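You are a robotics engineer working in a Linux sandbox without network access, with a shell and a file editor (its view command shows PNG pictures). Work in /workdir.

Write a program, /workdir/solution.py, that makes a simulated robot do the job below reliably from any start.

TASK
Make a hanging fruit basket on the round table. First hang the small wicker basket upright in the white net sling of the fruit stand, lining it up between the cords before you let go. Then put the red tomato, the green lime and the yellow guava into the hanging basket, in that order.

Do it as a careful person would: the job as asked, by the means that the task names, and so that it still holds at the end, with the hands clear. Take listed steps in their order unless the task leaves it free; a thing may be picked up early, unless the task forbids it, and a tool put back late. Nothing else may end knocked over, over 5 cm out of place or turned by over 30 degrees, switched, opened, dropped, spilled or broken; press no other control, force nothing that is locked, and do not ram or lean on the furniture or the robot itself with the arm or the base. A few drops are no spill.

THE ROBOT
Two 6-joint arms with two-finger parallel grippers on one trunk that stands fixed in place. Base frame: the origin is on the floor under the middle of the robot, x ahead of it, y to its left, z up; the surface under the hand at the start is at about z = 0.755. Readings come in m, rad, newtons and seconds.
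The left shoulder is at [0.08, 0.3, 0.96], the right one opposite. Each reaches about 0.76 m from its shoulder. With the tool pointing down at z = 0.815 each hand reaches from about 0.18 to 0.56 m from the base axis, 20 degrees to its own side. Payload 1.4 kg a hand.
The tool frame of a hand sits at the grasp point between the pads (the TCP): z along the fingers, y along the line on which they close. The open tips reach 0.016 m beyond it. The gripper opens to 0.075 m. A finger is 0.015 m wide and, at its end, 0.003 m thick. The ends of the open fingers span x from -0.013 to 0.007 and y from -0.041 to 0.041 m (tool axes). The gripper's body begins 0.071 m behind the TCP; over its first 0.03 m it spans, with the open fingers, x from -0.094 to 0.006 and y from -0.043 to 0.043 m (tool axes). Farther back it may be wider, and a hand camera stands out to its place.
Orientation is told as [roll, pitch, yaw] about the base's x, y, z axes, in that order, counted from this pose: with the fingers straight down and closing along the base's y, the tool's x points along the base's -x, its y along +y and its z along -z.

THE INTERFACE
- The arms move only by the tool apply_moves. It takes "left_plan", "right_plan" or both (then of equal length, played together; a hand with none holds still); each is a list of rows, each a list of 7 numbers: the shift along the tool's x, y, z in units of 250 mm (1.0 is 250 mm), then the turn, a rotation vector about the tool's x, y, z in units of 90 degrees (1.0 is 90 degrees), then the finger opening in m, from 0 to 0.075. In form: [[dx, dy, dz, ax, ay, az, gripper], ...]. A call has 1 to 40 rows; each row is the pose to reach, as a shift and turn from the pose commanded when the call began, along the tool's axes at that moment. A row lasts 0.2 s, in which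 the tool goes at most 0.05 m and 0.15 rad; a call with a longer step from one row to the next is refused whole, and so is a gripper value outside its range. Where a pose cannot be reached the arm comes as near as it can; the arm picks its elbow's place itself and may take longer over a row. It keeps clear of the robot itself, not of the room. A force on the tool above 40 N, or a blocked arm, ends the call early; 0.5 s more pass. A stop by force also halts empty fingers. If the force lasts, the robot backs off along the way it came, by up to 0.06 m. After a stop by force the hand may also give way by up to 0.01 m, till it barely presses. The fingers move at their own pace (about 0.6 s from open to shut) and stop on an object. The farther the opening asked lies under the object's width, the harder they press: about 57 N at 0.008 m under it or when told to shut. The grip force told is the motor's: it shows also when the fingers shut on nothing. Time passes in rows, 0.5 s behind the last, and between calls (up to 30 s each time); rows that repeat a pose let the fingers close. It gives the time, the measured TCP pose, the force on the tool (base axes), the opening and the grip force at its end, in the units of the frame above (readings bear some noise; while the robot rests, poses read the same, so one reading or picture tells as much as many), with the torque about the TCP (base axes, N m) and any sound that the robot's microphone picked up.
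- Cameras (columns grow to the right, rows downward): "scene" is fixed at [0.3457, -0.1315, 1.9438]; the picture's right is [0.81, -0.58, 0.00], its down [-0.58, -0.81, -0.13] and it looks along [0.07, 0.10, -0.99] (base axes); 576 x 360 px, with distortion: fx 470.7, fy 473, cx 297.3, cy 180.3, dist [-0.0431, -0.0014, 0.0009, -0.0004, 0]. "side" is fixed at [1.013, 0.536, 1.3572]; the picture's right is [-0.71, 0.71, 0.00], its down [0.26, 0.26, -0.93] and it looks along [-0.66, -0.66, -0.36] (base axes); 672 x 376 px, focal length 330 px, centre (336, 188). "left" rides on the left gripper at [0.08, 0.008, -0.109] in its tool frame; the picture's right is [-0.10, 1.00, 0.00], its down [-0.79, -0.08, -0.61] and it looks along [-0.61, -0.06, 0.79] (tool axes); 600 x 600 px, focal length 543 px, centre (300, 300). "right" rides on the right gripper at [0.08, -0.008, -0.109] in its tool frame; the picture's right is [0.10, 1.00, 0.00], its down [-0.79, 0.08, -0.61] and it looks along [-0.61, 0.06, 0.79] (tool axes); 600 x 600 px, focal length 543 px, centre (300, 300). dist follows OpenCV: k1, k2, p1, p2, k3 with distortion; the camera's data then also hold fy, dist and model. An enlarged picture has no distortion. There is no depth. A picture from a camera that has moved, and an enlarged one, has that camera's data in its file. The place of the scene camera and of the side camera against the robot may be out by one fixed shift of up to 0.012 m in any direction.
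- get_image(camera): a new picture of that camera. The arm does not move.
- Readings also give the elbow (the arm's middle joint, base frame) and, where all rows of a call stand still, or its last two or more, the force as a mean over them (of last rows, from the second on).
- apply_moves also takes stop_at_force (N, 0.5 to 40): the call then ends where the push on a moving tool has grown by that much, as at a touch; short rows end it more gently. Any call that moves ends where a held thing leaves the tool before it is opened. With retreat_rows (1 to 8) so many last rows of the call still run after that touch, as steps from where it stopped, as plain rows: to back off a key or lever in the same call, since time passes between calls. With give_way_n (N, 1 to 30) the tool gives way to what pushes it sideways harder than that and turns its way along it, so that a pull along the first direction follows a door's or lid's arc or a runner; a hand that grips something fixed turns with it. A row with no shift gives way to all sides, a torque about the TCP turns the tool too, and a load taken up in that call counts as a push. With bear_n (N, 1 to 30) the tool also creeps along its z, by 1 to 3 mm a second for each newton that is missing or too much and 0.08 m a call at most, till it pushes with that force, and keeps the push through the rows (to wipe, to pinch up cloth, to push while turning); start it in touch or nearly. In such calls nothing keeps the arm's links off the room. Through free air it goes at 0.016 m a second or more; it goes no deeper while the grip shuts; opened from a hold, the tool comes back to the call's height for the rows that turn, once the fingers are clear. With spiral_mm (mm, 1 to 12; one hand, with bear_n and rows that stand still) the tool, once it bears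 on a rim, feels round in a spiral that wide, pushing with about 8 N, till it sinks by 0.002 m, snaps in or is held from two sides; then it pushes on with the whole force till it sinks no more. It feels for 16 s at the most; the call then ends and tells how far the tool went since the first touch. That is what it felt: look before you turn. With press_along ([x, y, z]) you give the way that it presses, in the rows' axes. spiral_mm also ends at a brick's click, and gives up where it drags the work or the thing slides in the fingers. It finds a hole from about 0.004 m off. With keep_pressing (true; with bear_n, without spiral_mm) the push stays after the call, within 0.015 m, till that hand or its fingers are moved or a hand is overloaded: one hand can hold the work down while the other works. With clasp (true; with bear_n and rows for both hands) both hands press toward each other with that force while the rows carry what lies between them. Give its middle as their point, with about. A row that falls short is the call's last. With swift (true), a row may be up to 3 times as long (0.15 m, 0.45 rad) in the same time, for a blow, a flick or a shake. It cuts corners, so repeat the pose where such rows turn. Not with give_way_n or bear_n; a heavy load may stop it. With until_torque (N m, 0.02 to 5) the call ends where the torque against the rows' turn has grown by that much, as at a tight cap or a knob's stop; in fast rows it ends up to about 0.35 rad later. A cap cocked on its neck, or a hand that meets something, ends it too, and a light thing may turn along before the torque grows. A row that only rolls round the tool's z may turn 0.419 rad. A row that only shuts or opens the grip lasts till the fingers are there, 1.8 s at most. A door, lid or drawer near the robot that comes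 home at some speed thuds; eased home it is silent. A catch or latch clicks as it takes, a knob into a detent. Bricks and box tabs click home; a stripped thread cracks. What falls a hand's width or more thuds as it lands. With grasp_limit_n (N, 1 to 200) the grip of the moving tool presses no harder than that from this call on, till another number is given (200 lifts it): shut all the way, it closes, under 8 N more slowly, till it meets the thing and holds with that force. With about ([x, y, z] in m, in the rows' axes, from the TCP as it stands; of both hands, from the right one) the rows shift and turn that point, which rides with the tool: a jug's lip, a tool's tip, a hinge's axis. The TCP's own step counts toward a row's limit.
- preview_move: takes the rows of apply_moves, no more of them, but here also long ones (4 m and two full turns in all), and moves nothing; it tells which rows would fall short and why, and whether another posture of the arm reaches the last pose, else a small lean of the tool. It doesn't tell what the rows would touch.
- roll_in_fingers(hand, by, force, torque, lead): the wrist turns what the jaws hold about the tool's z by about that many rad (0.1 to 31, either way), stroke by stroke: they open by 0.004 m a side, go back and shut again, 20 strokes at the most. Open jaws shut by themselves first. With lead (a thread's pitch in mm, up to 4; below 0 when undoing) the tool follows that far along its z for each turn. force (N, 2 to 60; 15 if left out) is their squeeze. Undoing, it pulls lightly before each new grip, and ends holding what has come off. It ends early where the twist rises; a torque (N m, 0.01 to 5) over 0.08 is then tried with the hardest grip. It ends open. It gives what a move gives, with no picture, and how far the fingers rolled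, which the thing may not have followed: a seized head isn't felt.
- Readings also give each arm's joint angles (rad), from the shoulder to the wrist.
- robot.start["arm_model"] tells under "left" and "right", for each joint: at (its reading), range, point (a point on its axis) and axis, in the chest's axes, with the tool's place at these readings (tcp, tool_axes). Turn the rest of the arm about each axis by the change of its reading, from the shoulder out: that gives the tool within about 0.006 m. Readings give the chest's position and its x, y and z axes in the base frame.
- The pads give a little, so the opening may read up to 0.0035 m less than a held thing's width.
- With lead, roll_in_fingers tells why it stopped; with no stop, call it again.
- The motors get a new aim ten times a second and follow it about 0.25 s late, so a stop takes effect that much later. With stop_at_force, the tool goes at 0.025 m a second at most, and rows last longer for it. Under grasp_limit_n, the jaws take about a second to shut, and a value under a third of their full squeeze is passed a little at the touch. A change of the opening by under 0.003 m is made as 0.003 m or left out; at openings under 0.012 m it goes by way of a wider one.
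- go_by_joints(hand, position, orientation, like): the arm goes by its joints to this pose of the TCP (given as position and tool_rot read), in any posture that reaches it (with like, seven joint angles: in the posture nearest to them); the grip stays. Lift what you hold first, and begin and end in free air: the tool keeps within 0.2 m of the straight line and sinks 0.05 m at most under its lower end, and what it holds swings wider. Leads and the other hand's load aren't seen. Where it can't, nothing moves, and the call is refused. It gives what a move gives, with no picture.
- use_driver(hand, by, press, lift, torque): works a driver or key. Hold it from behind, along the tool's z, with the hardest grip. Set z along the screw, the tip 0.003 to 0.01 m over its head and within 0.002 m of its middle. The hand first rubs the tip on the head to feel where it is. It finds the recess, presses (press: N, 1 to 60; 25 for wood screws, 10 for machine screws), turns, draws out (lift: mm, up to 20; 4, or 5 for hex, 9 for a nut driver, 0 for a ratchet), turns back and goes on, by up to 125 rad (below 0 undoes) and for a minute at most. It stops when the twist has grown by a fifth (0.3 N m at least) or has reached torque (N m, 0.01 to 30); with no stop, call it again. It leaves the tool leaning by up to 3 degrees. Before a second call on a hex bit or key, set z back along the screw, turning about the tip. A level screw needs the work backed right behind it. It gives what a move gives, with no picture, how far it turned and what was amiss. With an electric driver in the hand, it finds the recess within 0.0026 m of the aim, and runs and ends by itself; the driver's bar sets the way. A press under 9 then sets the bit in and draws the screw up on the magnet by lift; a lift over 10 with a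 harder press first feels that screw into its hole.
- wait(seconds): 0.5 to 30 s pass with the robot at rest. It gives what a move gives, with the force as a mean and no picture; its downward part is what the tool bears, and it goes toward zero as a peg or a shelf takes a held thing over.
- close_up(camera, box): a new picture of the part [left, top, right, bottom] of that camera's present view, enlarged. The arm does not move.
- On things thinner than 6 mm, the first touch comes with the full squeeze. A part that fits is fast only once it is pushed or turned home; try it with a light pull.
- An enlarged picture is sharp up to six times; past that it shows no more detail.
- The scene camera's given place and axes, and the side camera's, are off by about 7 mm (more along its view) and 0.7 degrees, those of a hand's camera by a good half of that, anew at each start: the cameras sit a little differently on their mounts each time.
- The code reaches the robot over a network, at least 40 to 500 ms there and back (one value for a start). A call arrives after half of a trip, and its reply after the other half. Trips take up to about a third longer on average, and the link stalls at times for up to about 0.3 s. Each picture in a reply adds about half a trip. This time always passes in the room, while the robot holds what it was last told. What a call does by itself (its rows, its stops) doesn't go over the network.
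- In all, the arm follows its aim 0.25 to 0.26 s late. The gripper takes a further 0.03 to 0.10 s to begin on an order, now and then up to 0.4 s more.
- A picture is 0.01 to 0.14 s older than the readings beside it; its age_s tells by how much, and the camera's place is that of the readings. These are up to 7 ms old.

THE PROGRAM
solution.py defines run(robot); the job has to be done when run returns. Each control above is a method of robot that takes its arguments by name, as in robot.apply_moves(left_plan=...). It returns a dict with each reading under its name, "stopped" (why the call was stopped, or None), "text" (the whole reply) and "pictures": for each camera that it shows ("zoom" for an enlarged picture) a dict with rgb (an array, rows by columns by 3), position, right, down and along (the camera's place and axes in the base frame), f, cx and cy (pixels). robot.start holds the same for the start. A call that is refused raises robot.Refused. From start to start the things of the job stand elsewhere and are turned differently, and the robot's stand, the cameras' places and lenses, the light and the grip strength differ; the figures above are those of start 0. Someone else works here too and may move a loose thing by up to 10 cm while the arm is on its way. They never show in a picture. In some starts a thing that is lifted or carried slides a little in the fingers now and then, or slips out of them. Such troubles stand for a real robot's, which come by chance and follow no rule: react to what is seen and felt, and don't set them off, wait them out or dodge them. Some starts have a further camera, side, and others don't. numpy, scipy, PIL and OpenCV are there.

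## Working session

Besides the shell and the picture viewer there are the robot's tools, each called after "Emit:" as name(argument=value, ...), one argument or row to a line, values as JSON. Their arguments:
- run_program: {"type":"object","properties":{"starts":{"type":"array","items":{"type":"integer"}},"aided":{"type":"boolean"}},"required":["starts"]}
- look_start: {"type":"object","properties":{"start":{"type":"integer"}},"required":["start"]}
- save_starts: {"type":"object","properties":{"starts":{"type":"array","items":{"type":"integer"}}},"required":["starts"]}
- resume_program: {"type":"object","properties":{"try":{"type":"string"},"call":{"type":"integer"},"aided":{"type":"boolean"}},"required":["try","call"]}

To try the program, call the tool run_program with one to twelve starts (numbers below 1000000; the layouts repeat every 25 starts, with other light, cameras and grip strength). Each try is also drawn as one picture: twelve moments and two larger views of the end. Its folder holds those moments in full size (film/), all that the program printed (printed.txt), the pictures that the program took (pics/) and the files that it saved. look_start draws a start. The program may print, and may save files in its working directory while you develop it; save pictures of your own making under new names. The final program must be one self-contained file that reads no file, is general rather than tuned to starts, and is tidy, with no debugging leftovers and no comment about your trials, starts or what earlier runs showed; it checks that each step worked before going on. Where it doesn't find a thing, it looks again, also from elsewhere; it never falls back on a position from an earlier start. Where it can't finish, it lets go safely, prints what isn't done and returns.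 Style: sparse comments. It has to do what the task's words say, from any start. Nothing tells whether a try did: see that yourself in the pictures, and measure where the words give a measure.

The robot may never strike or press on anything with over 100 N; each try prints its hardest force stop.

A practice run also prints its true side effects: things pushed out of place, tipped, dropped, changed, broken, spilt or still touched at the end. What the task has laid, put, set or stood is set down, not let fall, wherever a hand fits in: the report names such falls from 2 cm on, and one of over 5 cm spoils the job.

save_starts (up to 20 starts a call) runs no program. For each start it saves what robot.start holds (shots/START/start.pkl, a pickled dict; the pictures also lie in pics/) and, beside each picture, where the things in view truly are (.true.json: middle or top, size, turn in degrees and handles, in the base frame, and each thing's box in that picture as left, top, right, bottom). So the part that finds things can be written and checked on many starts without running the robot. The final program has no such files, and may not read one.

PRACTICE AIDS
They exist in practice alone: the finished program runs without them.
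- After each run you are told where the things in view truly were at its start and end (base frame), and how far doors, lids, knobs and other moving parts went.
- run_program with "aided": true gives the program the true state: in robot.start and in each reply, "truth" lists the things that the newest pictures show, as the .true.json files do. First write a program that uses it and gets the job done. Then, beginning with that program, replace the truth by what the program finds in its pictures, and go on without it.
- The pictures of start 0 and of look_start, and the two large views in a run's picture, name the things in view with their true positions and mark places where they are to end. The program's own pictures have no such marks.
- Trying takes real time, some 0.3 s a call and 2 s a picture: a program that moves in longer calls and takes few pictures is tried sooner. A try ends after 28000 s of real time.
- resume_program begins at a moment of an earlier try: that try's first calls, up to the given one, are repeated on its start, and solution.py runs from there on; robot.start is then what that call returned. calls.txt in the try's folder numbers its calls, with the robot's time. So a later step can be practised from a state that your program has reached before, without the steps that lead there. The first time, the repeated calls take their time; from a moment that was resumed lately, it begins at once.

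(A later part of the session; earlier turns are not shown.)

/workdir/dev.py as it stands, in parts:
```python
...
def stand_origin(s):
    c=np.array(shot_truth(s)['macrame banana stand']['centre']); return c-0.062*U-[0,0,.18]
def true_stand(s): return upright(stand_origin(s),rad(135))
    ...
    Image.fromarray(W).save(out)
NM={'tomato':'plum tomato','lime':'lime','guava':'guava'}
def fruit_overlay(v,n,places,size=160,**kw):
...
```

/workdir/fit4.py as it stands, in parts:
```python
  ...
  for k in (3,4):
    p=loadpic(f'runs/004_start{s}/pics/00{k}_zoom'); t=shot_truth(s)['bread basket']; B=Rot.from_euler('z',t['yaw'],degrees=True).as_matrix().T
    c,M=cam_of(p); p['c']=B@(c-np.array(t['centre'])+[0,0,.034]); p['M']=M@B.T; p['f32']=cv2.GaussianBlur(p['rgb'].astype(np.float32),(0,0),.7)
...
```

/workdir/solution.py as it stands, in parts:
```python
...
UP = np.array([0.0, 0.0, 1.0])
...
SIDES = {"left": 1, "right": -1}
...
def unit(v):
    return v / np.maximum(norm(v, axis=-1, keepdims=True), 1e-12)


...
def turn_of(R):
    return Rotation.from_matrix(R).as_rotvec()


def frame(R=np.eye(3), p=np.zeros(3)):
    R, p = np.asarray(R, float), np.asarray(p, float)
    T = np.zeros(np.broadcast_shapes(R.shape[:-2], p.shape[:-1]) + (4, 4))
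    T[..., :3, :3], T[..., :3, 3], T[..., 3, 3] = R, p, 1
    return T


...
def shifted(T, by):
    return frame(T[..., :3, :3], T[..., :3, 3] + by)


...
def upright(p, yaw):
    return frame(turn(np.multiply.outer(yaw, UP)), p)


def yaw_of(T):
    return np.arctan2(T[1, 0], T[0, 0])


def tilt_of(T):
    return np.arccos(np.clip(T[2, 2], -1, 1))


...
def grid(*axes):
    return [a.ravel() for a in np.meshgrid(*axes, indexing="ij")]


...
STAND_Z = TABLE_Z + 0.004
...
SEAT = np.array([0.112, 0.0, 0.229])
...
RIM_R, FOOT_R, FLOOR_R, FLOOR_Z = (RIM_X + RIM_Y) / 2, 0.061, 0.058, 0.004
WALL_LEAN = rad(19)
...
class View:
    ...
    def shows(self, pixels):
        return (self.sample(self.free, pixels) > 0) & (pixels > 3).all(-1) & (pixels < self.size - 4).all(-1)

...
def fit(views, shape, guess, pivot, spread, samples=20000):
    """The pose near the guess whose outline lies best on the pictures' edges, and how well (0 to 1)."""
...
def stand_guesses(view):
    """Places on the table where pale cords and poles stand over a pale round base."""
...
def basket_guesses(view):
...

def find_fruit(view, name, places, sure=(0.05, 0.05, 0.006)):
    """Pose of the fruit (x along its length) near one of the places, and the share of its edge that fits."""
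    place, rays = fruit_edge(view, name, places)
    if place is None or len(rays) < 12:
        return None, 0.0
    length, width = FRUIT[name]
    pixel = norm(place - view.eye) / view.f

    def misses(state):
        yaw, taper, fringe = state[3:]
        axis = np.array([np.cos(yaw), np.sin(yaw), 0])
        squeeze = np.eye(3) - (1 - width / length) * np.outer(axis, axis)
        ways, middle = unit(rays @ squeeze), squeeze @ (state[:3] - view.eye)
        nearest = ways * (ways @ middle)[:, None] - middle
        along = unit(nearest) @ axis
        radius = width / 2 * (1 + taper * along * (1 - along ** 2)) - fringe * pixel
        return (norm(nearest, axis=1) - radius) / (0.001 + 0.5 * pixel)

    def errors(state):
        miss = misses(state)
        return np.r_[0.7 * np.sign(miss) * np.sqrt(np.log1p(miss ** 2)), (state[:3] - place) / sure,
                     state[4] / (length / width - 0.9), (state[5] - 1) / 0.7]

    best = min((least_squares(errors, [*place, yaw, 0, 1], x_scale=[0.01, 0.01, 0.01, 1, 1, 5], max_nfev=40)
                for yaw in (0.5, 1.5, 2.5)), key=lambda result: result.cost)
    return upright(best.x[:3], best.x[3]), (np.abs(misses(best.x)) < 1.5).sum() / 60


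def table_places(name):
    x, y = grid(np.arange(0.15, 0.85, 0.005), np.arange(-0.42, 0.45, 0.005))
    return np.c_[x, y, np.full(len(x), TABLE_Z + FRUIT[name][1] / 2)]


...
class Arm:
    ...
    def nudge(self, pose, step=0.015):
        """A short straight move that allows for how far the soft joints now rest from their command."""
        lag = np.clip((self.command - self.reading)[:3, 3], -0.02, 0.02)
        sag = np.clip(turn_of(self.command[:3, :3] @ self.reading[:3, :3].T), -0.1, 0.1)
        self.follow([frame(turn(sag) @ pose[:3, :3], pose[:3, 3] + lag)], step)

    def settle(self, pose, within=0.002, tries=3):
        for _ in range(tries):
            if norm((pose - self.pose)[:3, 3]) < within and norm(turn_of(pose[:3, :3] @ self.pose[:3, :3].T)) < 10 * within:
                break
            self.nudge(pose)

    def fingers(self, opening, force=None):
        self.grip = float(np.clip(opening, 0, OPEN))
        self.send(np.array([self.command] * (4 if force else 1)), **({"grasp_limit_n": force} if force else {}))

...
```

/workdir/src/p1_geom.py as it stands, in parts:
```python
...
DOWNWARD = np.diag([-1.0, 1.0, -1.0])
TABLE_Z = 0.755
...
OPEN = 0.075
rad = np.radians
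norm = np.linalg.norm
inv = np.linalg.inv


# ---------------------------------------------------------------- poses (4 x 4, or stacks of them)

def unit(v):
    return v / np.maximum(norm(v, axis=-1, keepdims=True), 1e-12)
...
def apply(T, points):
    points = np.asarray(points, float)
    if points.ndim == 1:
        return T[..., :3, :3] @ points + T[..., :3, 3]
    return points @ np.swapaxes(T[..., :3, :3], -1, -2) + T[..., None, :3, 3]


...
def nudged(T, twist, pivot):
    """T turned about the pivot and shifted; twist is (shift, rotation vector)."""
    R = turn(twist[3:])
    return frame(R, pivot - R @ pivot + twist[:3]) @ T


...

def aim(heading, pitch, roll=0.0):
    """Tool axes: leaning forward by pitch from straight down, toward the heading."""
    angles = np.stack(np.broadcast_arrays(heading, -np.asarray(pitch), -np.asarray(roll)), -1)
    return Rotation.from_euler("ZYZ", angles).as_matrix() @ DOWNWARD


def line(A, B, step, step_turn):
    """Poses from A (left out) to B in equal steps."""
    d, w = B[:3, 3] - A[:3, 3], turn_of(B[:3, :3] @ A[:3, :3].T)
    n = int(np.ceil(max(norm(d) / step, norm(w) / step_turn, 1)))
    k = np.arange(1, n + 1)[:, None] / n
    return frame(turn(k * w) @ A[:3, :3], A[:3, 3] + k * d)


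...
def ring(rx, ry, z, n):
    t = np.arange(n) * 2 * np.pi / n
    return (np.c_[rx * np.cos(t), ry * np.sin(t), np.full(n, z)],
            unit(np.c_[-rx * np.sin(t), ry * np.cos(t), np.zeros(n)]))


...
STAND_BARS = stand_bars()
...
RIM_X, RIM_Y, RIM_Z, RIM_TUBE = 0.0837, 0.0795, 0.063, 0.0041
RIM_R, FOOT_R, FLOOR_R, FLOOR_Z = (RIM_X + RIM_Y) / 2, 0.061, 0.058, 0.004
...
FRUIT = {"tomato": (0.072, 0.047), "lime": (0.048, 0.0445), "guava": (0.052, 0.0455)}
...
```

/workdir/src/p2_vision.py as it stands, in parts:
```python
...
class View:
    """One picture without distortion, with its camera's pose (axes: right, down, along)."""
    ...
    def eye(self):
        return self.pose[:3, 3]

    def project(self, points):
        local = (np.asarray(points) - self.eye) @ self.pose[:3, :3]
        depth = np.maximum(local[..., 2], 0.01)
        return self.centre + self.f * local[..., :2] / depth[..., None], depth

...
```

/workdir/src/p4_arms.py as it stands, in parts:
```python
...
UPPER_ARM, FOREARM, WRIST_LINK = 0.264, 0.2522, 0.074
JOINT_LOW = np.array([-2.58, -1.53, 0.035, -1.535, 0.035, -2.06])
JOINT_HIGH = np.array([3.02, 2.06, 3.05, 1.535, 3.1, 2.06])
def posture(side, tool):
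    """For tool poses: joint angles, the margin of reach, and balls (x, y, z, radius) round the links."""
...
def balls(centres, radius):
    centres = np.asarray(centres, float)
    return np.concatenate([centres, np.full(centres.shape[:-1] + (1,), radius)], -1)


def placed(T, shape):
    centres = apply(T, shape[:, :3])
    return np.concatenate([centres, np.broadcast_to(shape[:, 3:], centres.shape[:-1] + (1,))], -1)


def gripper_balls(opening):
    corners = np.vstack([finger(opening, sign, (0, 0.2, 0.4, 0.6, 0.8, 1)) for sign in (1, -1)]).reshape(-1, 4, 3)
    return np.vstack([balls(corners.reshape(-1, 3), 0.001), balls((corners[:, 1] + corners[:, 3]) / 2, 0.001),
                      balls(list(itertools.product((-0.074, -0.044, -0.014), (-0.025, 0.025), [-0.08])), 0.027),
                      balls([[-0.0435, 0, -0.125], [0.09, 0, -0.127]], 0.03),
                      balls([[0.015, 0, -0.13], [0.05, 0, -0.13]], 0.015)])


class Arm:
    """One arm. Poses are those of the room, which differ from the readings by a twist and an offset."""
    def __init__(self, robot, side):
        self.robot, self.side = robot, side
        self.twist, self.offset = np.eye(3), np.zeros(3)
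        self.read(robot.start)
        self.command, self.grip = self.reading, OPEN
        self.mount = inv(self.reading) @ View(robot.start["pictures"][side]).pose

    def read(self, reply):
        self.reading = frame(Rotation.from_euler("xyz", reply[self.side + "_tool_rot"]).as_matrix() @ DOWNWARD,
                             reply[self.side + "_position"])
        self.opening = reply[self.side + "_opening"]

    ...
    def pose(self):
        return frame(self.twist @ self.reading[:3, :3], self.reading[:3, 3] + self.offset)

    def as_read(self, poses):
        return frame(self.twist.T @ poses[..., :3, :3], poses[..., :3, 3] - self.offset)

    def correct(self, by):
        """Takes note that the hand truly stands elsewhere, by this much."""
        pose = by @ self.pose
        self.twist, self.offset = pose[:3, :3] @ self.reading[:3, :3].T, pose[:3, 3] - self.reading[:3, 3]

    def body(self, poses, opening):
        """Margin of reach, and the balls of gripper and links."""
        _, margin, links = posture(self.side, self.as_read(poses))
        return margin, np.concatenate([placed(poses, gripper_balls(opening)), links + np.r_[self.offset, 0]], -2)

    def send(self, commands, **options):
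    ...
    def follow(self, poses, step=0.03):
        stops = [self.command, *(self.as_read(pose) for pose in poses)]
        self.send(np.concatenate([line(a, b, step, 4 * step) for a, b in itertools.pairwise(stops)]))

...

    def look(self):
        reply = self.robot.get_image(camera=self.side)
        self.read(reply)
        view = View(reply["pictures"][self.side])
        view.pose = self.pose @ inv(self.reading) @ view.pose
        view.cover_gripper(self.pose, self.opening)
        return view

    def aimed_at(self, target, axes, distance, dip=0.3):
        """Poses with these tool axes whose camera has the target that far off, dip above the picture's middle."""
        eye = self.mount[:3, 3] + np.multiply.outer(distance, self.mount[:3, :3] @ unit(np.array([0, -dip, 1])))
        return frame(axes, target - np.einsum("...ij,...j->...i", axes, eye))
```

View /tmp/m.png

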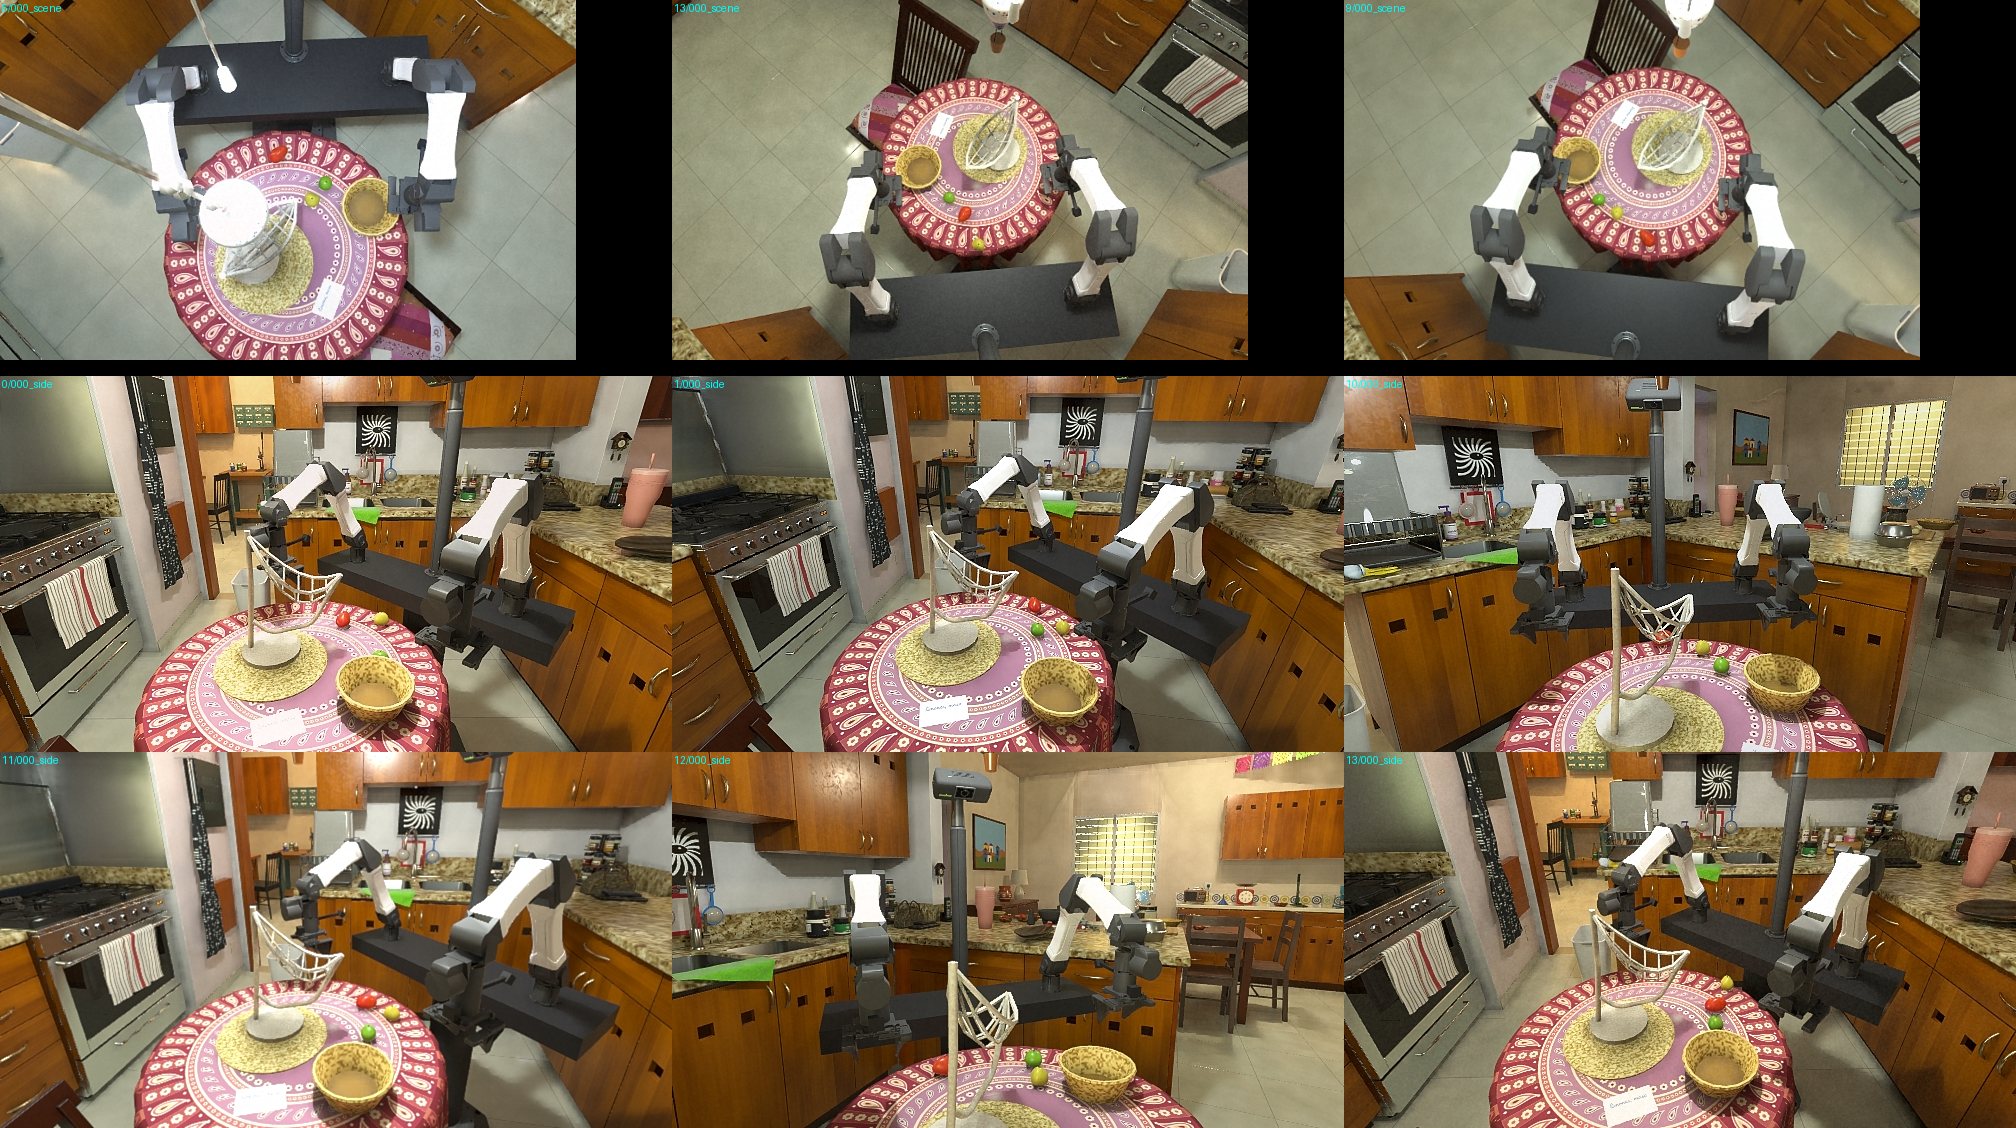

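```bash
cd /workdir
python - <<'E'
s=open('src/p1_geom.py').read()
a=s.index('def aim('); b=s.index('def line(')
s=s[:a]+'''def aim(heading, pitch, lean=0.0):
    """Tool axes: from straight down, pitched forward toward the heading and leaning sideways."""
    angles = np.stack(np.broadcast_arrays(heading, lean, -np.asarray(pitch)), -1)
    return Rotation.from_euler("ZXY", angles).as_matrix() @ DOWNWARD


'''+s[b:]
s=s.replace('''inv = np.linalg.inv
''','''inv = np.linalg.inv


class Setback(Exception):
    """A step did not work."""
''')
open('src/p1_geom.py','w').write(s)
s=open('src/p4_arms.py').read()
s=s.replace('''balls([[-0.0435, 0, -0.125], [0.09, 0, -0.127]], 0.03),''','''balls([[-0.0435, 0, -0.125]], 0.033), balls([[0.09, 0, -0.127]], 0.02),''')
s=s.replace('''        """Margin of reach, and the balls of gripper and links."""
        _, margin, links = posture(self.side, self.as_read(poses))
        return margin, np.concatenate([placed(poses, gripper_balls(opening)), links + np.r_[self.offset, 0]], -2)
''','''        """Joint angles, the margin that reach and trunk leave, and the balls of gripper and links."""
        poses_read, gripper = self.as_read(poses), gripper_balls(opening)
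        joints, margin, links = posture(self.side, poses_read)
        own = placed(poses_read, gripper)
        trunk = norm(np.maximum(own[..., [0, 2]] - TRUNK_EDGE, 0), axis=-1) - own[..., 3] - 0.018
        return (joints, np.minimum(margin, trunk.min(-1)),
                np.concatenate([placed(poses, gripper), links + np.r_[self.offset, 0]], -2))

    def doubt(self, pivot):
        return doubt(pivot, *((0.005, 0.03) if self.known else ([0.016, 0.016, 0.007], 0.05)), self.pose[:3, 3])
''')
s=s.replace('''JOINT_LOW =''','''TRUNK_EDGE = np.array([0.14, 0.85])
JOINT_LOW =''',1)
s=s.replace("self.twist, self.offset = np.eye(3), np.zeros(3)","self.twist, self.offset, self.known = np.eye(3), np.zeros(3), False")
s=s.replace("pose[:3, 3] - self.reading[:3, 3]\n","pose[:3, 3] - self.reading[:3, 3]\n        self.known = True\n")
s=s.replace("def look(self):","def look(self, *_):")
s+='''

class Camera:
    """A fixed camera, with the correction that brings it into line with the room."""

    def __init__(self, robot, name):
        self.robot, self.name = robot, name
        self.whole, self.fix, self.known = View(robot.start["pictures"][name]), np.eye(4), False

    def correct(self, by):
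        self.fix, self.known = by @ self.fix, True

    def doubt(self, pivot):
        return doubt(pivot, *((0.002, 0.002) if self.known else (0.014, 0.012)), self.whole.eye)

    def look(self, middle, radius):
        pixel, depth = self.whole.project(apply(inv(self.fix), middle))
        half = np.clip(radius * self.whole.f / depth, 30, self.whole.size[1] / 2) * self.whole.size / self.whole.size[1]
        pixel = np.clip(pixel, half, self.whole.size - half)
        reply = self.robot.close_up(camera=self.name, box=np.round(np.r_[pixel - half, pixel + half]).astype(int).tolist())
        view = View(reply["pictures"]["zoom"])
        view.pose = self.fix @ view.pose
        return view
'''
open('src/p4_arms.py','w').write(s)
E
cat > src/p5_room.py <<'E'


# ---------------------------------------------------------------- keeping clear

def basket_balls(around, levels, radius):
    return balls(np.vstack([ring(*[FOOT_R - 0.002 + t * (RIM_R - FOOT_R + 0.002)] * 2, 0.003 + t * (RIM_Z - 0.003), around)[0]
                            for t in np.linspace(0, 1, levels)]), radius)


def fruit_balls(name):
    length, width = FRUIT[name]
    return balls(np.outer([-1, 0, 1], [(length - width) / 2, 0, 0]), width / 2)


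def stand_balls():
    points, directions, radii = STAND_BARS
    bars = [np.c_[points + along * directions, radii] for along in (-0.006, 0, 0.006)]
    return np.vstack(bars + [balls(ring(r, r, 0.008, n)[0], 0.01) for r, n in ((0.04, 12), (0.077, 40))])


SHAPES = {"stand": stand_balls(), "basket": basket_balls(72, 10, RIM_TUBE), **{name: fruit_balls(name) for name in FRUIT}}
LOADS = {**SHAPES, "basket": basket_balls(18, 3, 0.007)}
HEADROOM = 1.42


def gap(body, obstacle):
    """For each pose of a body, its least distance from the obstacle; both are made of balls."""
    distance, index = cKDTree(obstacle[:, :3]).query(body[..., :3], distance_upper_bound=0.25)
    return (np.minimum(distance, 0.25) - np.append(obstacle[:, 3], 0)[index] - body[..., 3]).min(-1)


class Room:
    """Where the things and the arms are, and the ways between them."""

    def __init__(self, arms):
        self.arms, self.things = arms, {}

    def other(self, arm):
        return next(other for other in self.arms if other is not arm)

    def gaps(self, arm, poses, opening, load=None):
        """Least distances from everything for tool poses; load is a held thing's name and pose in the hand."""
        joints, margin, body = arm.body(poses, opening)
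        if load:
            body = np.concatenate([body, placed(poses @ load[1], LOADS[load[0]])], -2)
        other = self.other(arm)
        found = {name: gap(body, placed(pose, SHAPES[name])) for name, pose in self.things.items()
                 if not (load and name == load[0])}
        found["arm"] = gap(body, other.body(other.pose, OPEN)[2]) - 0.03
        found["table"] = (body[..., 2] - body[..., 3]).min(-1) - TABLE_Z
        found["lamp"] = HEADROOM - np.where(body[..., 0] > 0.35, body[..., 2] + body[..., 3], 0).max(-1)
        return joints, margin, found

    def clearance(self, arm, poses, opening, load=None, **allowed):
        """The least gap, with so much added to those that may be narrow; far below zero where out of reach."""
        reachable = arm.body(poses, opening)[1] > 0.003
        result = np.full(len(poses), -1.0)
        if reachable.any():
            _, margin, gaps = self.gaps(arm, poses[reachable], opening, load)
            result[reachable] = np.min([0.015 + margin] + [value + allowed.get(name, 0) for name, value in gaps.items()], 0)
        return result

    def route(self, arm, goal, load=None):
        """Stops on a way to the goal that keeps wide of everything, as far as its two ends allow."""
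        def judge(vias):
            stops = [arm.pose, *vias, goal]
            path = np.concatenate([[arm.pose]] + [line(a, b, 0.02, 0.1) for a, b in itertools.pairwise(stops)])
            joints, margin, gaps = self.gaps(arm, path, arm.grip, load)
            gaps["table"] = 0.01 + 0.3 * gaps["table"]
            gaps["reach"] = 0.02 + 2 * margin
            room = np.array(list(gaps.values()))
            steps = np.arange(len(path))
            wanted = np.minimum(room[:, :1] + 0.004 * steps, room[:, -1:] + 0.004 * steps[::-1]).clip(None, 0.04)
            strides = np.abs(np.diff(joints, axis=0)).max(1)
            cost = strides.sum() + 0.02 * len(path) + 3000 * (np.maximum(wanted - room, 0) ** 2).sum()
            safe = (room > np.minimum(room[:, [0, -1]].min(1, keepdims=True) - 0.004, 0.015)).all() and strides.max() < 0.6
            return cost + 50 * (not safe), safe, (room > wanted - 0.006).all()

        random = np.random.default_rng(0)
        vias, (cost, safe, wide) = [], judge([])
        thirds = line(arm.pose, goal, 1e-3, 1e-2)
        thirds = thirds[[len(thirds) // 3, 2 * len(thirds) // 3]]
        for attempt in range(600):
            if safe and (wide or attempt > 150):
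                return vias + [goal]
            fresh = not vias or attempt % 3 == 0 and (attempt < 60 or not safe)
            size = random.uniform(0.02, 0.12) if fresh else random.uniform(0.005, 0.04)
            common = random.standard_normal(6) + [0, 0, 0.7 * fresh, 0, 0, 0]
            trial = [nudged(via, (common + 0.6 * random.standard_normal(6)) * size * [1, 1, 1, 2, 2, 2], via[:3, 3])
                     for via in (thirds if fresh else vias)]
            verdict = judge(trial)
            if verdict[0] < cost:
                vias, (cost, safe, wide) = trial, verdict
        raise Setback(f"no clear way for the {arm.side} arm")

    def travel(self, arm, goal, load=None):
        arm.follow(self.route(arm, goal, load), 0.022 if load else 0.032)
E
cat > /tmp/t3.py <<'E'
exec(open('dev.py').read())
class R: start=pickle.load(open('shots/0/start.pkl','rb'))
for side,hs in (('left',(-65,-55,-45)),('right',(25,35,45))):
    a=Arm(R,side)
    for h in hs:
      for p in (35,45):
        for d in (.5,.6):
            T=a.aimed_at(np.array([.54,-.08,.93]),aim(rad(h),rad(p)),d)
            q,m,b=a.body(T,.075); print(side,h,p,d,T[:3,3],'m %.3f'%m,q.round(2),b[:,2].max().round(2))
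E
python /tmp/t3.py
```

```text
left -65 35 0.5 [0.4282 0.1828 1.1664] m -0.038 [ 0.18  0.6   0.24  1.91  1.08 -0.86] 1.4
left -65 35 0.6 [0.3964 0.2593 1.2223] m -0.060 [-0.04  0.5   0.24  2.14  1.01 -1.1 ] 1.46
left -65 45 0.5 [0.4127 0.216  1.1132] m 0.017 [ 0.02  0.15  1.22  1.36  0.88 -0.97] 1.33
left -65 45 0.6 [0.3773 0.3002 1.154 ] m -0.032 [-0.27  0.25  0.88  1.86  0.8  -1.34] 1.38
left -55 35 0.5 [0.3843 0.1594 1.1664] m -0.007 [ 0.31  0.26  0.76  1.61  1.21 -0.56] 1.39
left -55 35 0.6 [0.3397 0.2292 1.2223] m -0.056 [ 0.09  0.38  0.24  2.1   1.12 -0.77] 1.45
left -55 45 0.5 [0.3632 0.1894 1.1132] m 0.040 [ 0.15 -0.14  1.54  1.14  1.04 -0.64] 1.32
left -55 45 0.6 [0.3138 0.2662 1.154 ] m -0.004 [-0.18 -0.17  1.34  1.58  0.87 -1.  ] 1.37
left -45 35 0.5 [0.3451 0.1287 1.1664] m 0.007 [ 0.49  0.09  1.    1.46  1.4  -0.25] 1.39
left -45 35 0.6 [0.289  0.1897 1.2223] m -0.032 [ 0.35  0.08  0.64  1.85  1.33 -0.36] 1.45
left -45 45 0.5 [0.3191 0.1547 1.1132] m 0.052 [ 0.4  -0.33  1.7   1.02  1.3  -0.28] 1.32
left -45 45 0.6 [0.2571 0.2217 1.154 ] m 0.016 [ 0.12 -0.47  1.57  1.38  1.12 -0.5 ] 1.36
right 25 35 0.5 [ 0.2848 -0.2099  1.1659] m 0.006 [ 0.36 -0.25  1.31  1.47  1.53 -0.06] 1.39
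right 25 35 0.6 [ 0.2111 -0.248   1.2218] m -0.033 [ 0.27 -0.26  0.93  1.86  1.48 -0.14] 1.44
right 25 45 0.5 [ 0.2516 -0.2253  1.1127] m 0.038 [ 0.32 -0.65  1.86  1.16  1.49 -0.08] 1.31
right 25 45 0.6 [ 0.1703 -0.267   1.1533] m -0.005 [-0.12 -0.76  1.61  1.59  1.19 -0.42] 1.36
right 35 35 0.5 [ 0.3112 -0.2522  1.1659] m 0.000 [ 0.07 -0.16  1.23  1.53  1.27 -0.46] 1.39
right 35 35 0.6 [ 0.2453 -0.3025  1.2218] m -0.050 [-0.26 -0.07  0.76  2.03  1.11 -0.78] 1.45
right 35 45 0.5 [ 0.2812 -0.2732  1.1127] m 0.029 [-0.15 -0.5   1.77  1.25  1.06 -0.6 ] 1.32
right 35 45 0.6 [ 0.2083 -0.3284  1.1533] m -0.039 [-0.79 -0.41  1.47  1.92  0.8  -1.34] 1.37
right 45 35 0.5 [ 0.3446 -0.2893  1.1659] m -0.014 [-0.13  0.04  1.02  1.68  1.1  -0.82] 1.4
right 45 35 0.6 [ 0.2884 -0.3503  1.2218] m -0.081 [-0.46  0.33  0.24  2.35  1.   -1.18] 1.46
right 45 45 0.5 [ 0.3187 -0.3152  1.1127] m 0.012 [-0.37 -0.24  1.58  1.41  0.87 -1.01] 1.33
right 45 45 0.6 [ 0.2565 -0.3822  1.1533] m -0.048 [-0.82 -0.08  1.24  2.01  0.79 -1.62] 1.38
```

```bash
cd /workdir; cat > src/p6_job.py <<'E'


# ---------------------------------------------------------------- the job

STAND_MIDDLE, BASKET_MIDDLE = np.array([0.085, 0, 0.22]), np.array([0, 0, 0.035])
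BACK_OFF = frame(p=-0.07 * unit(np.array([0.5, 0, 0.85])))
HOVER, RIM_OPENING, RIM_FORCE, FRUIT_FORCE = 0.055, 0.05, 40, 6
CLEAR_FIT = 0.14


def rim_grip(slant):
    """The tool's pose in the basket's frame, with one finger on either side of the wall."""
    outward = np.array([np.cos(WALL_LEAN), 0, -np.sin(WALL_LEAN)])
    down = np.array([-np.sin(WALL_LEAN), 0, -np.cos(WALL_LEAN)])
    along = np.cos(slant) * down - np.sin(slant) * np.array([0, 1, 0])
    return frame(np.c_[np.cross(outward, along), outward, along], [RIM_R, 0, RIM_Z] + 0.018 * down)


def spins(step):
    return upright(np.zeros(3), rad(np.arange(0, 360, step)))


def levelled(pose, z):
    return upright([*pose[:2, 3], z], yaw_of(pose))


def best(scores, least, what):
    if scores.max() < least:
        raise Setback(f"no room to {what}")
    return int(scores.argmax())


class Job(Room):
    def __init__(self, robot):
        super().__init__([Arm(robot, side) for side in SIDES])
        self.cameras = [Camera(robot, name) for name in ("scene", "side") if name in robot.start["pictures"]]
        self.held = None

    @property
    def seat(self):
        return self.things["stand"] @ frame(p=SEAT)

    # ------------------------------------------------------------ looking

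    def park(self, arm):
        sign = SIDES[arm.side]
        home = frame(aim(0.0, rad(35)), [0.36, 0.37 * sign, 1.02])
        if norm((home - arm.pose)[:3, 3]) > 0.04:
            self.travel(arm, home)

    def face(self, arm, target, distance, heading=None, dip=0.3):
        """Takes the hand's camera to where it has the target in the free part of its picture."""
        natural = np.arctan2(target[1] - 0.3 * SIDES[arm.side], target[0] - 0.06)
        swing, pitch, far = grid(rad(np.arange(-60, 61, 10)), rad(np.arange(10, 66, 5)), [0.85, 1, 1.15])
        poses = arm.aimed_at(target, aim((natural if heading is None else heading) + swing, pitch), far * distance, dip)
        room = self.clearance(arm, poses, OPEN, table=-0.03).clip(None, 0.035)
        self.travel(arm, poses[best(room - 0.01 * np.abs(swing) - 0.008 * pitch - 0.02 * np.abs(far - 1), 0, "look")])

    def views(self, middle, radius):
        """Pictures of a part of the room: from the fixed cameras, again with the arms away, then from the hands."""
        for camera in self.cameras:
            yield camera, camera.look(middle, radius)
        idle = [arm for arm in self.arms if not (self.held and self.held[0] is arm)]
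        for arm in idle:
            self.park(arm)
        for camera in self.cameras:
            yield camera, camera.look(middle, radius)
        for arm in idle:
            self.face(arm, middle, 0.3 + 0.6 * radius)
            yield arm, arm.look()
            self.park(arm)

    def locate_stand(self):
        known = self.things.get("stand")
        middle, radius = (np.array([0.55, -0.05, 0.93]), 0.33) if known is None else (apply(known, STAND_MIDDLE), 0.24)
        for camera, view in self.views(middle, radius):
            fits = []
            for guess in stand_guesses(view)[:2]:
                pivot = apply(guess, STAND_MIDDLE)
                spread = camera.doubt(pivot) + doubt(pivot, [0.006, 0.006, 0], [0, 0, 0.04])
                fits.append(fit([view], stand_outline, guess, pivot, spread))
            seen, quality = max(fits, key=lambda result: result[1])
            if quality > CLEAR_FIT:
                self.things["stand"] = levelled(seen, STAND_Z)
                if not camera.known:
                    camera.correct(self.things["stand"] @ inv(seen))
                return
        raise Setback("the stand is not to be seen")

    def aligned_view(self, camera):
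        """A picture of the stand, with the camera's place corrected by it; None if it does not show."""
        stand = self.things["stand"]
        pivot = apply(stand, STAND_MIDDLE)
        view = camera.look(pivot, 0.19)
        seen, quality = fit([view], stand_outline, stand, pivot, camera.doubt(pivot) + doubt(pivot, 0.002, 0.005))
        if quality < CLEAR_FIT:
            return None
        camera.correct(stand @ inv(seen))
        view.pose = stand @ inv(seen) @ view.pose
        return view

    def watch(self, arm):
        """Points the hand's camera across the sling and corrects the hand's place by what it shows."""
        across = yaw_of(self.things["stand"]) - np.pi / 2
        across -= np.pi * round(across / np.pi)
        self.face(arm, apply(self.seat, [-0.01, 0, 0.0]), 0.4, across if arm.side == "right" else None, 0.27)
        if self.aligned_view(arm) is None:
            self.locate_stand()
            if self.aligned_view(arm) is None:
                raise Setback(f"the {arm.side} hand does not see the stand")

    def locate_basket(self):
        for camera, view in self.views(np.array([0.5, 0.1, 0.8]), 0.33):
            for guess in basket_guesses(view)[:2]:
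                pivot = apply(guess, BASKET_MIDDLE)
                seen, quality = fit([view], basket_outline, guess, pivot, camera.doubt(pivot) + doubt(pivot, [0.007, 0.007, 0.002], 0.01))
                if quality > CLEAR_FIT:
                    self.things["basket"] = levelled(seen, TABLE_Z)
                    return
        raise Setback("the basket is not to be seen")

    def measure_basket(self, guess, watchers, shift, twist):
        """The basket's pose at the sling, from all cameras that see both."""
        views = [view for view in map(self.aligned_view, self.cameras + watchers) if view]
        if not views:
            raise Setback("the sling is not to be seen")
        pivot = apply(guess, BASKET_MIDDLE)
        seen, quality = fit(views, basket_outline, guess, pivot, doubt(pivot, shift, [twist, twist, 0.01]))
        if quality < CLEAR_FIT:
            raise Setback("the basket is not to be seen at the sling")
        return seen

    def fruit_in(self, view, name, places):
        pose, quality = find_fruit(view, name, places)
        return pose if quality > 0.55 else None

    def locate_fruit(self, name):
        for _, view in self.views(np.array([0.42, 0.0, 0.78]), 0.3):
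            for each in FRUIT:
                if each not in self.inside():
                    pose = self.fruit_in(view, each, table_places(each))
                    if pose is not None:
                        self.things[each] = levelled(pose, TABLE_Z + FRUIT[each][1] / 2)
                        if each == name:
                            name = None
            if name is None:
                return
        raise Setback(f"the {name} is not to be seen")

    def inside(self):
        return [name for name in FRUIT if name in self.things and self.things[name][2, 3] > self.seat[2, 3]]

    # ------------------------------------------------------------ the basket

    def hanging_poses(self, arm, in_hand):
        """Tool poses that seat the basket, turned every way, and how good each is."""
        poses = self.seat @ spins(7.5) @ inv(in_hand)
        room = [self.clearance(arm, way, RIM_OPENING, basket=1) for way in (poses, shifted(poses, HOVER * UP), poses @ BACK_OFF)]
        return poses, np.min(room, 0)

    def plan_rim_grip(self):
        basket, options = self.things["basket"], []
        for arm, slant in itertools.product(self.arms, rad([42, 35, 49])):
            poses = basket @ spins(7.5) @ rim_grip(slant)
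            room = np.min([self.clearance(arm, way, RIM_OPENING, basket=1, table=0.015)
                           for way in (poses, poses @ BACK_OFF, shifted(poses, 0.05 * UP))], 0).clip(None, 0.035)
            joints = arm.body(poses, RIM_OPENING)[0]
            score = (room + min(self.hanging_poses(arm, inv(rim_grip(slant)))[1].max(), 0.03)
                     - 0.004 * np.abs(joints[:, 5]) - 0.02 * abs(slant - rad(42)) + 0.005 * SIDES[arm.side])
            options.append((score.max(), arm, inv(basket) @ poses[score.argmax()]))
        return options[best(np.array([option[0] for option in options]), 0.02, "take the basket")][1:]

    def take_basket(self):
        arm, grip = self.plan_rim_grip()
        if not arm.known:
            self.watch(arm)
            arm, grip = self.plan_rim_grip()
        basket = self.things["basket"]
        pivot = apply(basket, BASKET_MIDDLE)
        arm.grip = RIM_OPENING
        pitch, far, swing = grid(rad([25, 32, 40, 48]), [0.27, 0.3, 0.34], rad([-30, -15, 0, 15, 30]))
        heading = np.arctan2(*(basket @ grip)[1::-1, 2])
        poses = arm.aimed_at(pivot, aim(heading + swing, pitch), far)
        room = self.clearance(arm, poses, RIM_OPENING).clip(None, 0.03)
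        self.travel(arm, poses[best(room - 0.1 * far - 0.01 * np.abs(swing) - 0.005 * pitch, -0.03, "look at the basket")])
        seen, quality = fit([arm.look()], basket_outline, basket, pivot, arm.doubt(pivot) + doubt(pivot, 0.004, 0.02))
        if quality < CLEAR_FIT:
            raise Setback("the basket is not where it was")
        self.things["basket"] = seen
        self.travel(arm, seen @ grip @ BACK_OFF)
        arm.nudge(seen @ grip)
        arm.settle(seen @ grip, 0.003)
        arm.fingers(0, RIM_FORCE)
        if not 0.003 < arm.opening < 0.016:
            arm.fingers(RIM_OPENING)
            arm.nudge(arm.pose @ BACK_OFF)
            raise Setback("the fingers missed the basket's rim")
        self.held = arm, "basket", inv(grip), arm.pose
        arm.nudge(shifted(arm.pose, 0.05 * UP))
        return arm, inv(grip)

    def hang_basket(self):
        self.locate_basket()
        arm, in_hand = self.take_basket()
        watcher = self.other(arm)
        self.things["basket"] = arm.pose @ in_hand
        self.watch(watcher)
        poses, room = self.hanging_poses(arm, in_hand)
        goal = poses[best(room - 0.002 * np.abs(arm.body(poses, 0)[0][:, 5]), 0, "hang the basket")]
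        self.travel(arm, shifted(goal, HOVER * UP), ("basket", in_hand))
        arm.settle(shifted(goal, HOVER * UP))
        yaw, heights = yaw_of(goal @ in_hand), [0.03, 0.012, 0.0]
        for attempt in range(9):
            basket = self.measure_basket(arm.pose @ in_hand, [watcher], *((0.004, 0.04) if attempt else (0.008, 0.07)))
            in_hand = inv(arm.pose) @ basket
            offset = (basket - self.seat)[:3, 3]
            lined_up = norm(offset[:2]) < 0.004 and tilt_of(basket) < rad(4)
            if lined_up and len(heights) == 1 and offset[2] < 0.004:
                break
            if len(heights) > 1 and (lined_up or heights[0] > 0.02) and attempt:
                heights.pop(0)
            goal = upright(self.seat[:3, 3] + heights[0] * UP, yaw) @ inv(in_hand)
            arm.nudge(goal, 0.008)
            arm.settle(goal, 0.0015, 2 if heights[0] else 1)
        else:
            raise Setback("the basket would not line up between the cords")
        arm.fingers(0.04)
        self.held = None
        arm.nudge(arm.pose @ BACK_OFF, 0.01)
        self.things["basket"] = basket
        self.park(arm)
        self.things["basket"] = self.measure_basket(basket, [watcher], 0.005, 0.07)
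        self.watch(watcher)

    # ------------------------------------------------------------ the fruit

    def plan_fruit_grip(self, name):
        fruit, options = self.things[name], []
        length, width = FRUIT[name]
        heading, pitch, lean = grid(rad(np.arange(-180, 180, 10)), rad([0, 10, 20, 30]), rad([-10, 0, 10]))
        askew = np.abs(np.sin(heading - yaw_of(fruit))) * (length - width)
        poses = frame(aim(heading, pitch, lean), fruit[:3, 3] + 0.003 * UP)
        for arm, opening in itertools.product(self.arms, (OPEN, 0.066)):
            room = np.min([self.clearance(arm, way, opening, **{name: 1}, table=0.03)
                           for way in (poses, poses @ frame(p=[0, 0, -0.07]))], 0).clip(None, 0.025)
            roll = arm.body(poses, opening)[0][:, 5]
            score = (room - 1.2 * askew - 0.04 * np.abs(lean) - 0.012 * np.abs(pitch - rad(22)) - 0.002 * np.abs(roll)
                     - 0.5 * (OPEN - opening) - 0.004 * SIDES[arm.side])
            options.append((score.max(), arm, opening, poses[score.argmax(), :3, :3]))
        return options[best(np.array([option[0] for option in options]), -0.02, f"take the {name}")][1:]

    def take_fruit(self, name):
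        arm, opening, axes = self.plan_fruit_grip(name)
        self.park(self.other(arm))
        arm.grip = opening
        back = frame(p=[0, 0, -0.07])
        self.travel(arm, frame(axes, self.things[name][:3, 3]) @ back)
        near = self.things[name][:3, 3] + np.c_[tuple(grid(*[np.arange(-0.03, 0.031, 0.004)] * 2, [0]))]
        seen = self.fruit_in(arm.look(), name, near)
        if seen is None:
            raise Setback(f"the {name} is not where it was")
        self.things[name] = seen
        goal = frame(axes, seen[:3, 3] + 0.003 * UP)
        arm.nudge(goal @ frame(p=[0, 0, -0.05]))
        arm.nudge(goal @ frame(p=[0, 0, -0.012]))
        arm.nudge(goal)
        arm.settle(goal, 0.003, 2)
        arm.fingers(0, FRUIT_FORCE)
        if arm.opening < 0.034:
            arm.fingers(opening)
            arm.nudge(arm.pose @ back)
            raise Setback(f"the fingers missed the {name}")
        in_hand = inv(arm.pose) @ seen
        self.held = arm, name, in_hand, arm.pose
        arm.nudge(arm.pose @ frame(p=[0, 0, -0.05]))
        return arm, in_hand

    def plan_laying(self, arm, name, in_hand):
        """The tool's pose, in the basket's frame, that lays the fruit low and leaves room for the rest."""
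        basket = self.things["basket"]
        length, width = FRUIT[name]
        others = [placed(inv(basket) @ self.things[each], SHAPES[each]) for each in self.inside() if each != name]
        others = np.vstack(others + [balls([[0, 0, -1]], 0)])
        x, y = grid(*[np.arange(-0.04, 0.041, 0.008)] * 2)
        spots = np.c_[x, y, 0 * x][np.hypot(x, y) < 0.0405]
        heading, pitch, spot = grid(rad(np.arange(-180, 180, 15)), rad([20, 30, 40, 50]), np.arange(len(spots)))
        axes = basket[:3, :3].T @ aim(heading, pitch)
        poses = frame(axes, spots[spot] - axes @ in_hand[:3, 3])
        fruit = placed(poses @ in_hand, SHAPES[name])
        apart = norm(fruit[:, :, None, :2] - others[:, :2], axis=-1)
        touch = width / 2 + others[:, 3] + 0.001
        on_others = np.where(apart < touch, others[:, 2] + np.sqrt(np.maximum(touch ** 2 - apart ** 2, 0)), 0).max(-1)
        on_wall = FLOOR_Z + ((norm(fruit[..., :2], axis=-1) - FLOOR_R) * np.cos(WALL_LEAN) + width / 2 + 0.002) / np.sin(WALL_LEAN)
        floor = (FLOOR_Z + width / 2 - fruit[..., 2]).max(1)
        rest = (np.maximum(on_others, on_wall) - fruit[..., 2]).max(1).clip(floor)
        poses[:, 2, 3] += rest + 0.002
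        raised = rest - FLOOR_Z - width / 2
        taken = norm(fruit[:, :, None, :2] - spots[:, :2], axis=-1).min(1) < width / 2 + 0.021
        free = norm(spots[:, None, :2] - others[:, :2], axis=-1).min(1) > 0.043
        left = (free & ~taken).mean(1) * (name != list(FRUIT)[-1])
        usable = np.flatnonzero(raised < raised.min() + 0.02)
        allowed = {name: 1, "basket": 0.012, "stand": 0.004, **{each: 0.018 for each in self.inside()}}
        room = np.full(len(poses), -1.0)
        room[usable] = self.clearance(arm, basket @ poses[usable], arm.opening + 0.012, **allowed).clip(None, 0.022)
        above = arm.body(shifted(basket @ poses, 0.075 * UP), OPEN)[1]
        score = np.minimum(room, 0.015 + above) - 0.6 * raised + 0.025 * left
        return poses[best(score, -0.005, f"lay the {name} in the basket")]

    def put_fruit(self, name):
        self.locate_fruit(name)
        arm, in_hand = self.take_fruit(name)
        laid = self.plan_laying(arm, name, in_hand)
        basket = self.things["basket"]
        self.travel(arm, shifted(basket @ laid, 0.075 * UP), (name, in_hand))
        arm.settle(shifted(basket @ laid, 0.075 * UP))
        arm.look()
        goal = basket @ laid
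        arm.nudge(shifted(goal, 0.03 * UP))
        arm.look()
        arm.nudge(shifted(goal, 0.01 * UP))
        arm.nudge(goal, 0.005)
        arm.look()
        self.things[name] = arm.pose @ in_hand
        arm.fingers(arm.opening + 0.012)
        self.held = None
        arm.nudge(shifted(arm.pose, 0.075 * UP))
        arm.grip = OPEN
        self.watch(arm)
        self.look_inside([arm])

    def look_inside(self, watchers):
        self.things["basket"] = basket = self.measure_basket(self.things["basket"], watchers, 0.004, 0.05)
        view = self.cameras[0].look(apply(basket, BASKET_MIDDLE), 0.1)
        x, y = grid(*[np.arange(-0.06, 0.061, 0.003)] * 2)
        for name in self.inside():
            pose = self.fruit_in(view, name, apply(basket, np.c_[x, y, 0 * x + FLOOR_Z + FRUIT[name][1] / 2]))
            if pose is not None:
                self.things[name] = pose


def run(robot):
    job = Job(robot)
    job.locate_stand()
    job.locate_fruit("tomato")
    job.hang_basket()
    for name in FRUIT:
        job.put_fruit(name)
E
cat > src/z_log.py <<'E'


# ==== development logging, not part of the final program
import pickle as _pk, traceback as _tb, time as _time
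np.set_printoptions(suppress=True, linewidth=200, precision=1)
_L = {'n': 0, 'truth': {}, 'rec': [], 'job': None, 't': 0}
_NM = {'bread basket': 'basket', 'macrame banana stand': 'stand', 'plum tomato': 'tomato', 'lime': 'lime', 'guava': 'guava'}
class _Rec:
    def __init__(s, r): s._r = r; s.start = r.start; s.Refused = r.Refused; s._see(r.start)
    def _see(s, rep):
        for t in rep.get('truth') or []:
            if t['name'] in _NM: _L['truth'][_NM[t['name']]] = t
        _L['t'] = rep.get('t', _L['t'])
    def __getattr__(s, k):
        def f(**kw):
            rep = getattr(s._r, k)(**kw); _L['n'] += 1; s._see(rep)
            j = _L['job']
            _L['rec'].append({'n': _L['n'], 'call': k, 'kw': {a: b for a, b in kw.items() if 'plan' not in a}, 'truth': dict(_L['truth']),
                              'reply': {a: b for a, b in rep.items() if a not in ('pictures', 'truth')},
                              'things': dict(j.things) if j else {}, 'held': j.held[1:] if j and j.held else None,
                              'arms': {a.side: (a.twist, a.offset, a.command) for a in j.arms} if j else {},
                              'fix': {c.name: c.fix for c in j.cameras} if j else {}, 'stack': [x.name for x in _tb.extract_stack() if x.filename.endswith('solution.py')][2:-1]})
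            if rep.get('stopped'): print('   STOP', _L['n'], rep['stopped'], '|', rep['text'][:200].replace('\n', ' '))
            return rep
        return f
_U = np.array([-1, 1, 0]) / 2 ** .5; _V = np.array([-1, -1, 0]) / 2 ** .5
def _true_stand():
    t = _L['truth']['stand']; a = rad(t['yaw']); u = np.array([np.cos(a), np.sin(a), 0])
    return upright(np.array(t['centre']) - .062 * u - [0, 0, .18], a)
def _rel(name, pose):
    j = _L['job']; mid = apply(pose, [0, 0, .0335] if name == 'basket' else [0, 0, 0])
    s = f"{name} {apply(inv(j.things['stand']), mid) * 1e3}" + (f" tilt {np.degrees(tilt_of(pose)):.1f}" if name == 'basket' else f" yaw {np.degrees(yaw_of(pose)):.0f}")
    if name in _L['truth'] and 'stand' in _L['truth']:
        t = _L['truth'][name]; s += f" | true {apply(inv(_true_stand()), t['centre']) * 1e3} tilt {t['tilt']} yaw {t['yaw']}"
    return s
def _say(*a): print(f"[{_L['n']} {_L['t']:.0f}s]", *a)
def _wrap(owner, name, after):
    old = owner[name] if isinstance(owner, dict) else getattr(owner, name, None)
    if old is None: return
    def new(*a, **k):
        r = old(*a, **k); after(r, *a, **k); return r
    owner.__setitem__(name, new) if isinstance(owner, dict) else setattr(owner, name, new)
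def _fitlog(r, views, shape, guess, pivot, spread, *a):
    _L['rec'][-1].setdefault('fits', []).append((shape.__name__, [v.pose for v in views], guess, pivot, spread, r))
    _say(' fit', shape.__name__[:5], len(views), 'q %.2f' % r[1], 'd', (apply(r[0] @ inv(guess), pivot) - pivot) * 1e3, np.degrees(turn_of(r[0][:3, :3] @ guess[:3, :3].T)), _L['rec'][-1]['kw'].get('camera'))
_wrap(globals(), 'fit', _fitlog)
def _fruitlog(r, view, name, places, *a, **k):
    _L['rec'][-1].setdefault('fruit', []).append((name, view.pose, places if len(places) < 3000 else None, r))
    _say(' fruit', _L['rec'][-1]['kw'].get('camera'), 'q %.2f' % r[1], _rel(name, r[0]) if r[0] is not None and 'stand' in _L['job'].things else name)
_wrap(globals(), 'find_fruit', _fruitlog)
_wrap(Job, '__init__', lambda r, s, robot: _L.__setitem__('job', s))
_wrap(Job, 'measure_basket', lambda r, *a, **k: _say('measured', _rel('basket', r)))
_wrap(Arm, 'correct', lambda r, s, by: _say(' bias', s.side, s.offset * 1e3, np.degrees(turn_of(s.twist))))
_wrap(Arm, 'fingers', lambda r, s, *a, **k: _say('fingers', s.side, a, 'opening', s.opening, 'tcp', apply(inv(_L['job'].things['stand']), s.pose[:3, 3]) * 1e3, 'head %.0f pitch %.0f' % (np.degrees(np.arctan2(s.pose[1, 2], s.pose[0, 2])), np.degrees(np.arccos(-s.pose[2, 2])))))
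_wrap(Setback, '__init__', lambda r, s, *a: _say('SETBACK', *a))
_run = run
def run(robot):
    try: _run(_Rec(robot))
    except Exception: print(_tb.format_exc()[-900:])
    finally:
        _pk.dump(_L['rec'], open('log.pkl', 'wb'))
        for k, v in _L['job'].things.items():
            if k != 'stand' and 'stand' in _L['job'].things: print('end', _rel(k, v))
E
cat > build.sh <<'E'
#!/bin/bash
cd /workdir; if [ "$1" = final ]; then cat src/p[0-9]*.py > solution.py; else cat src/p[0-9]*.py src/z_log.py > solution.py; fi
E
chmod +x build.sh; ./build.sh; python -c "import solution"
```

```text
(no output)
```

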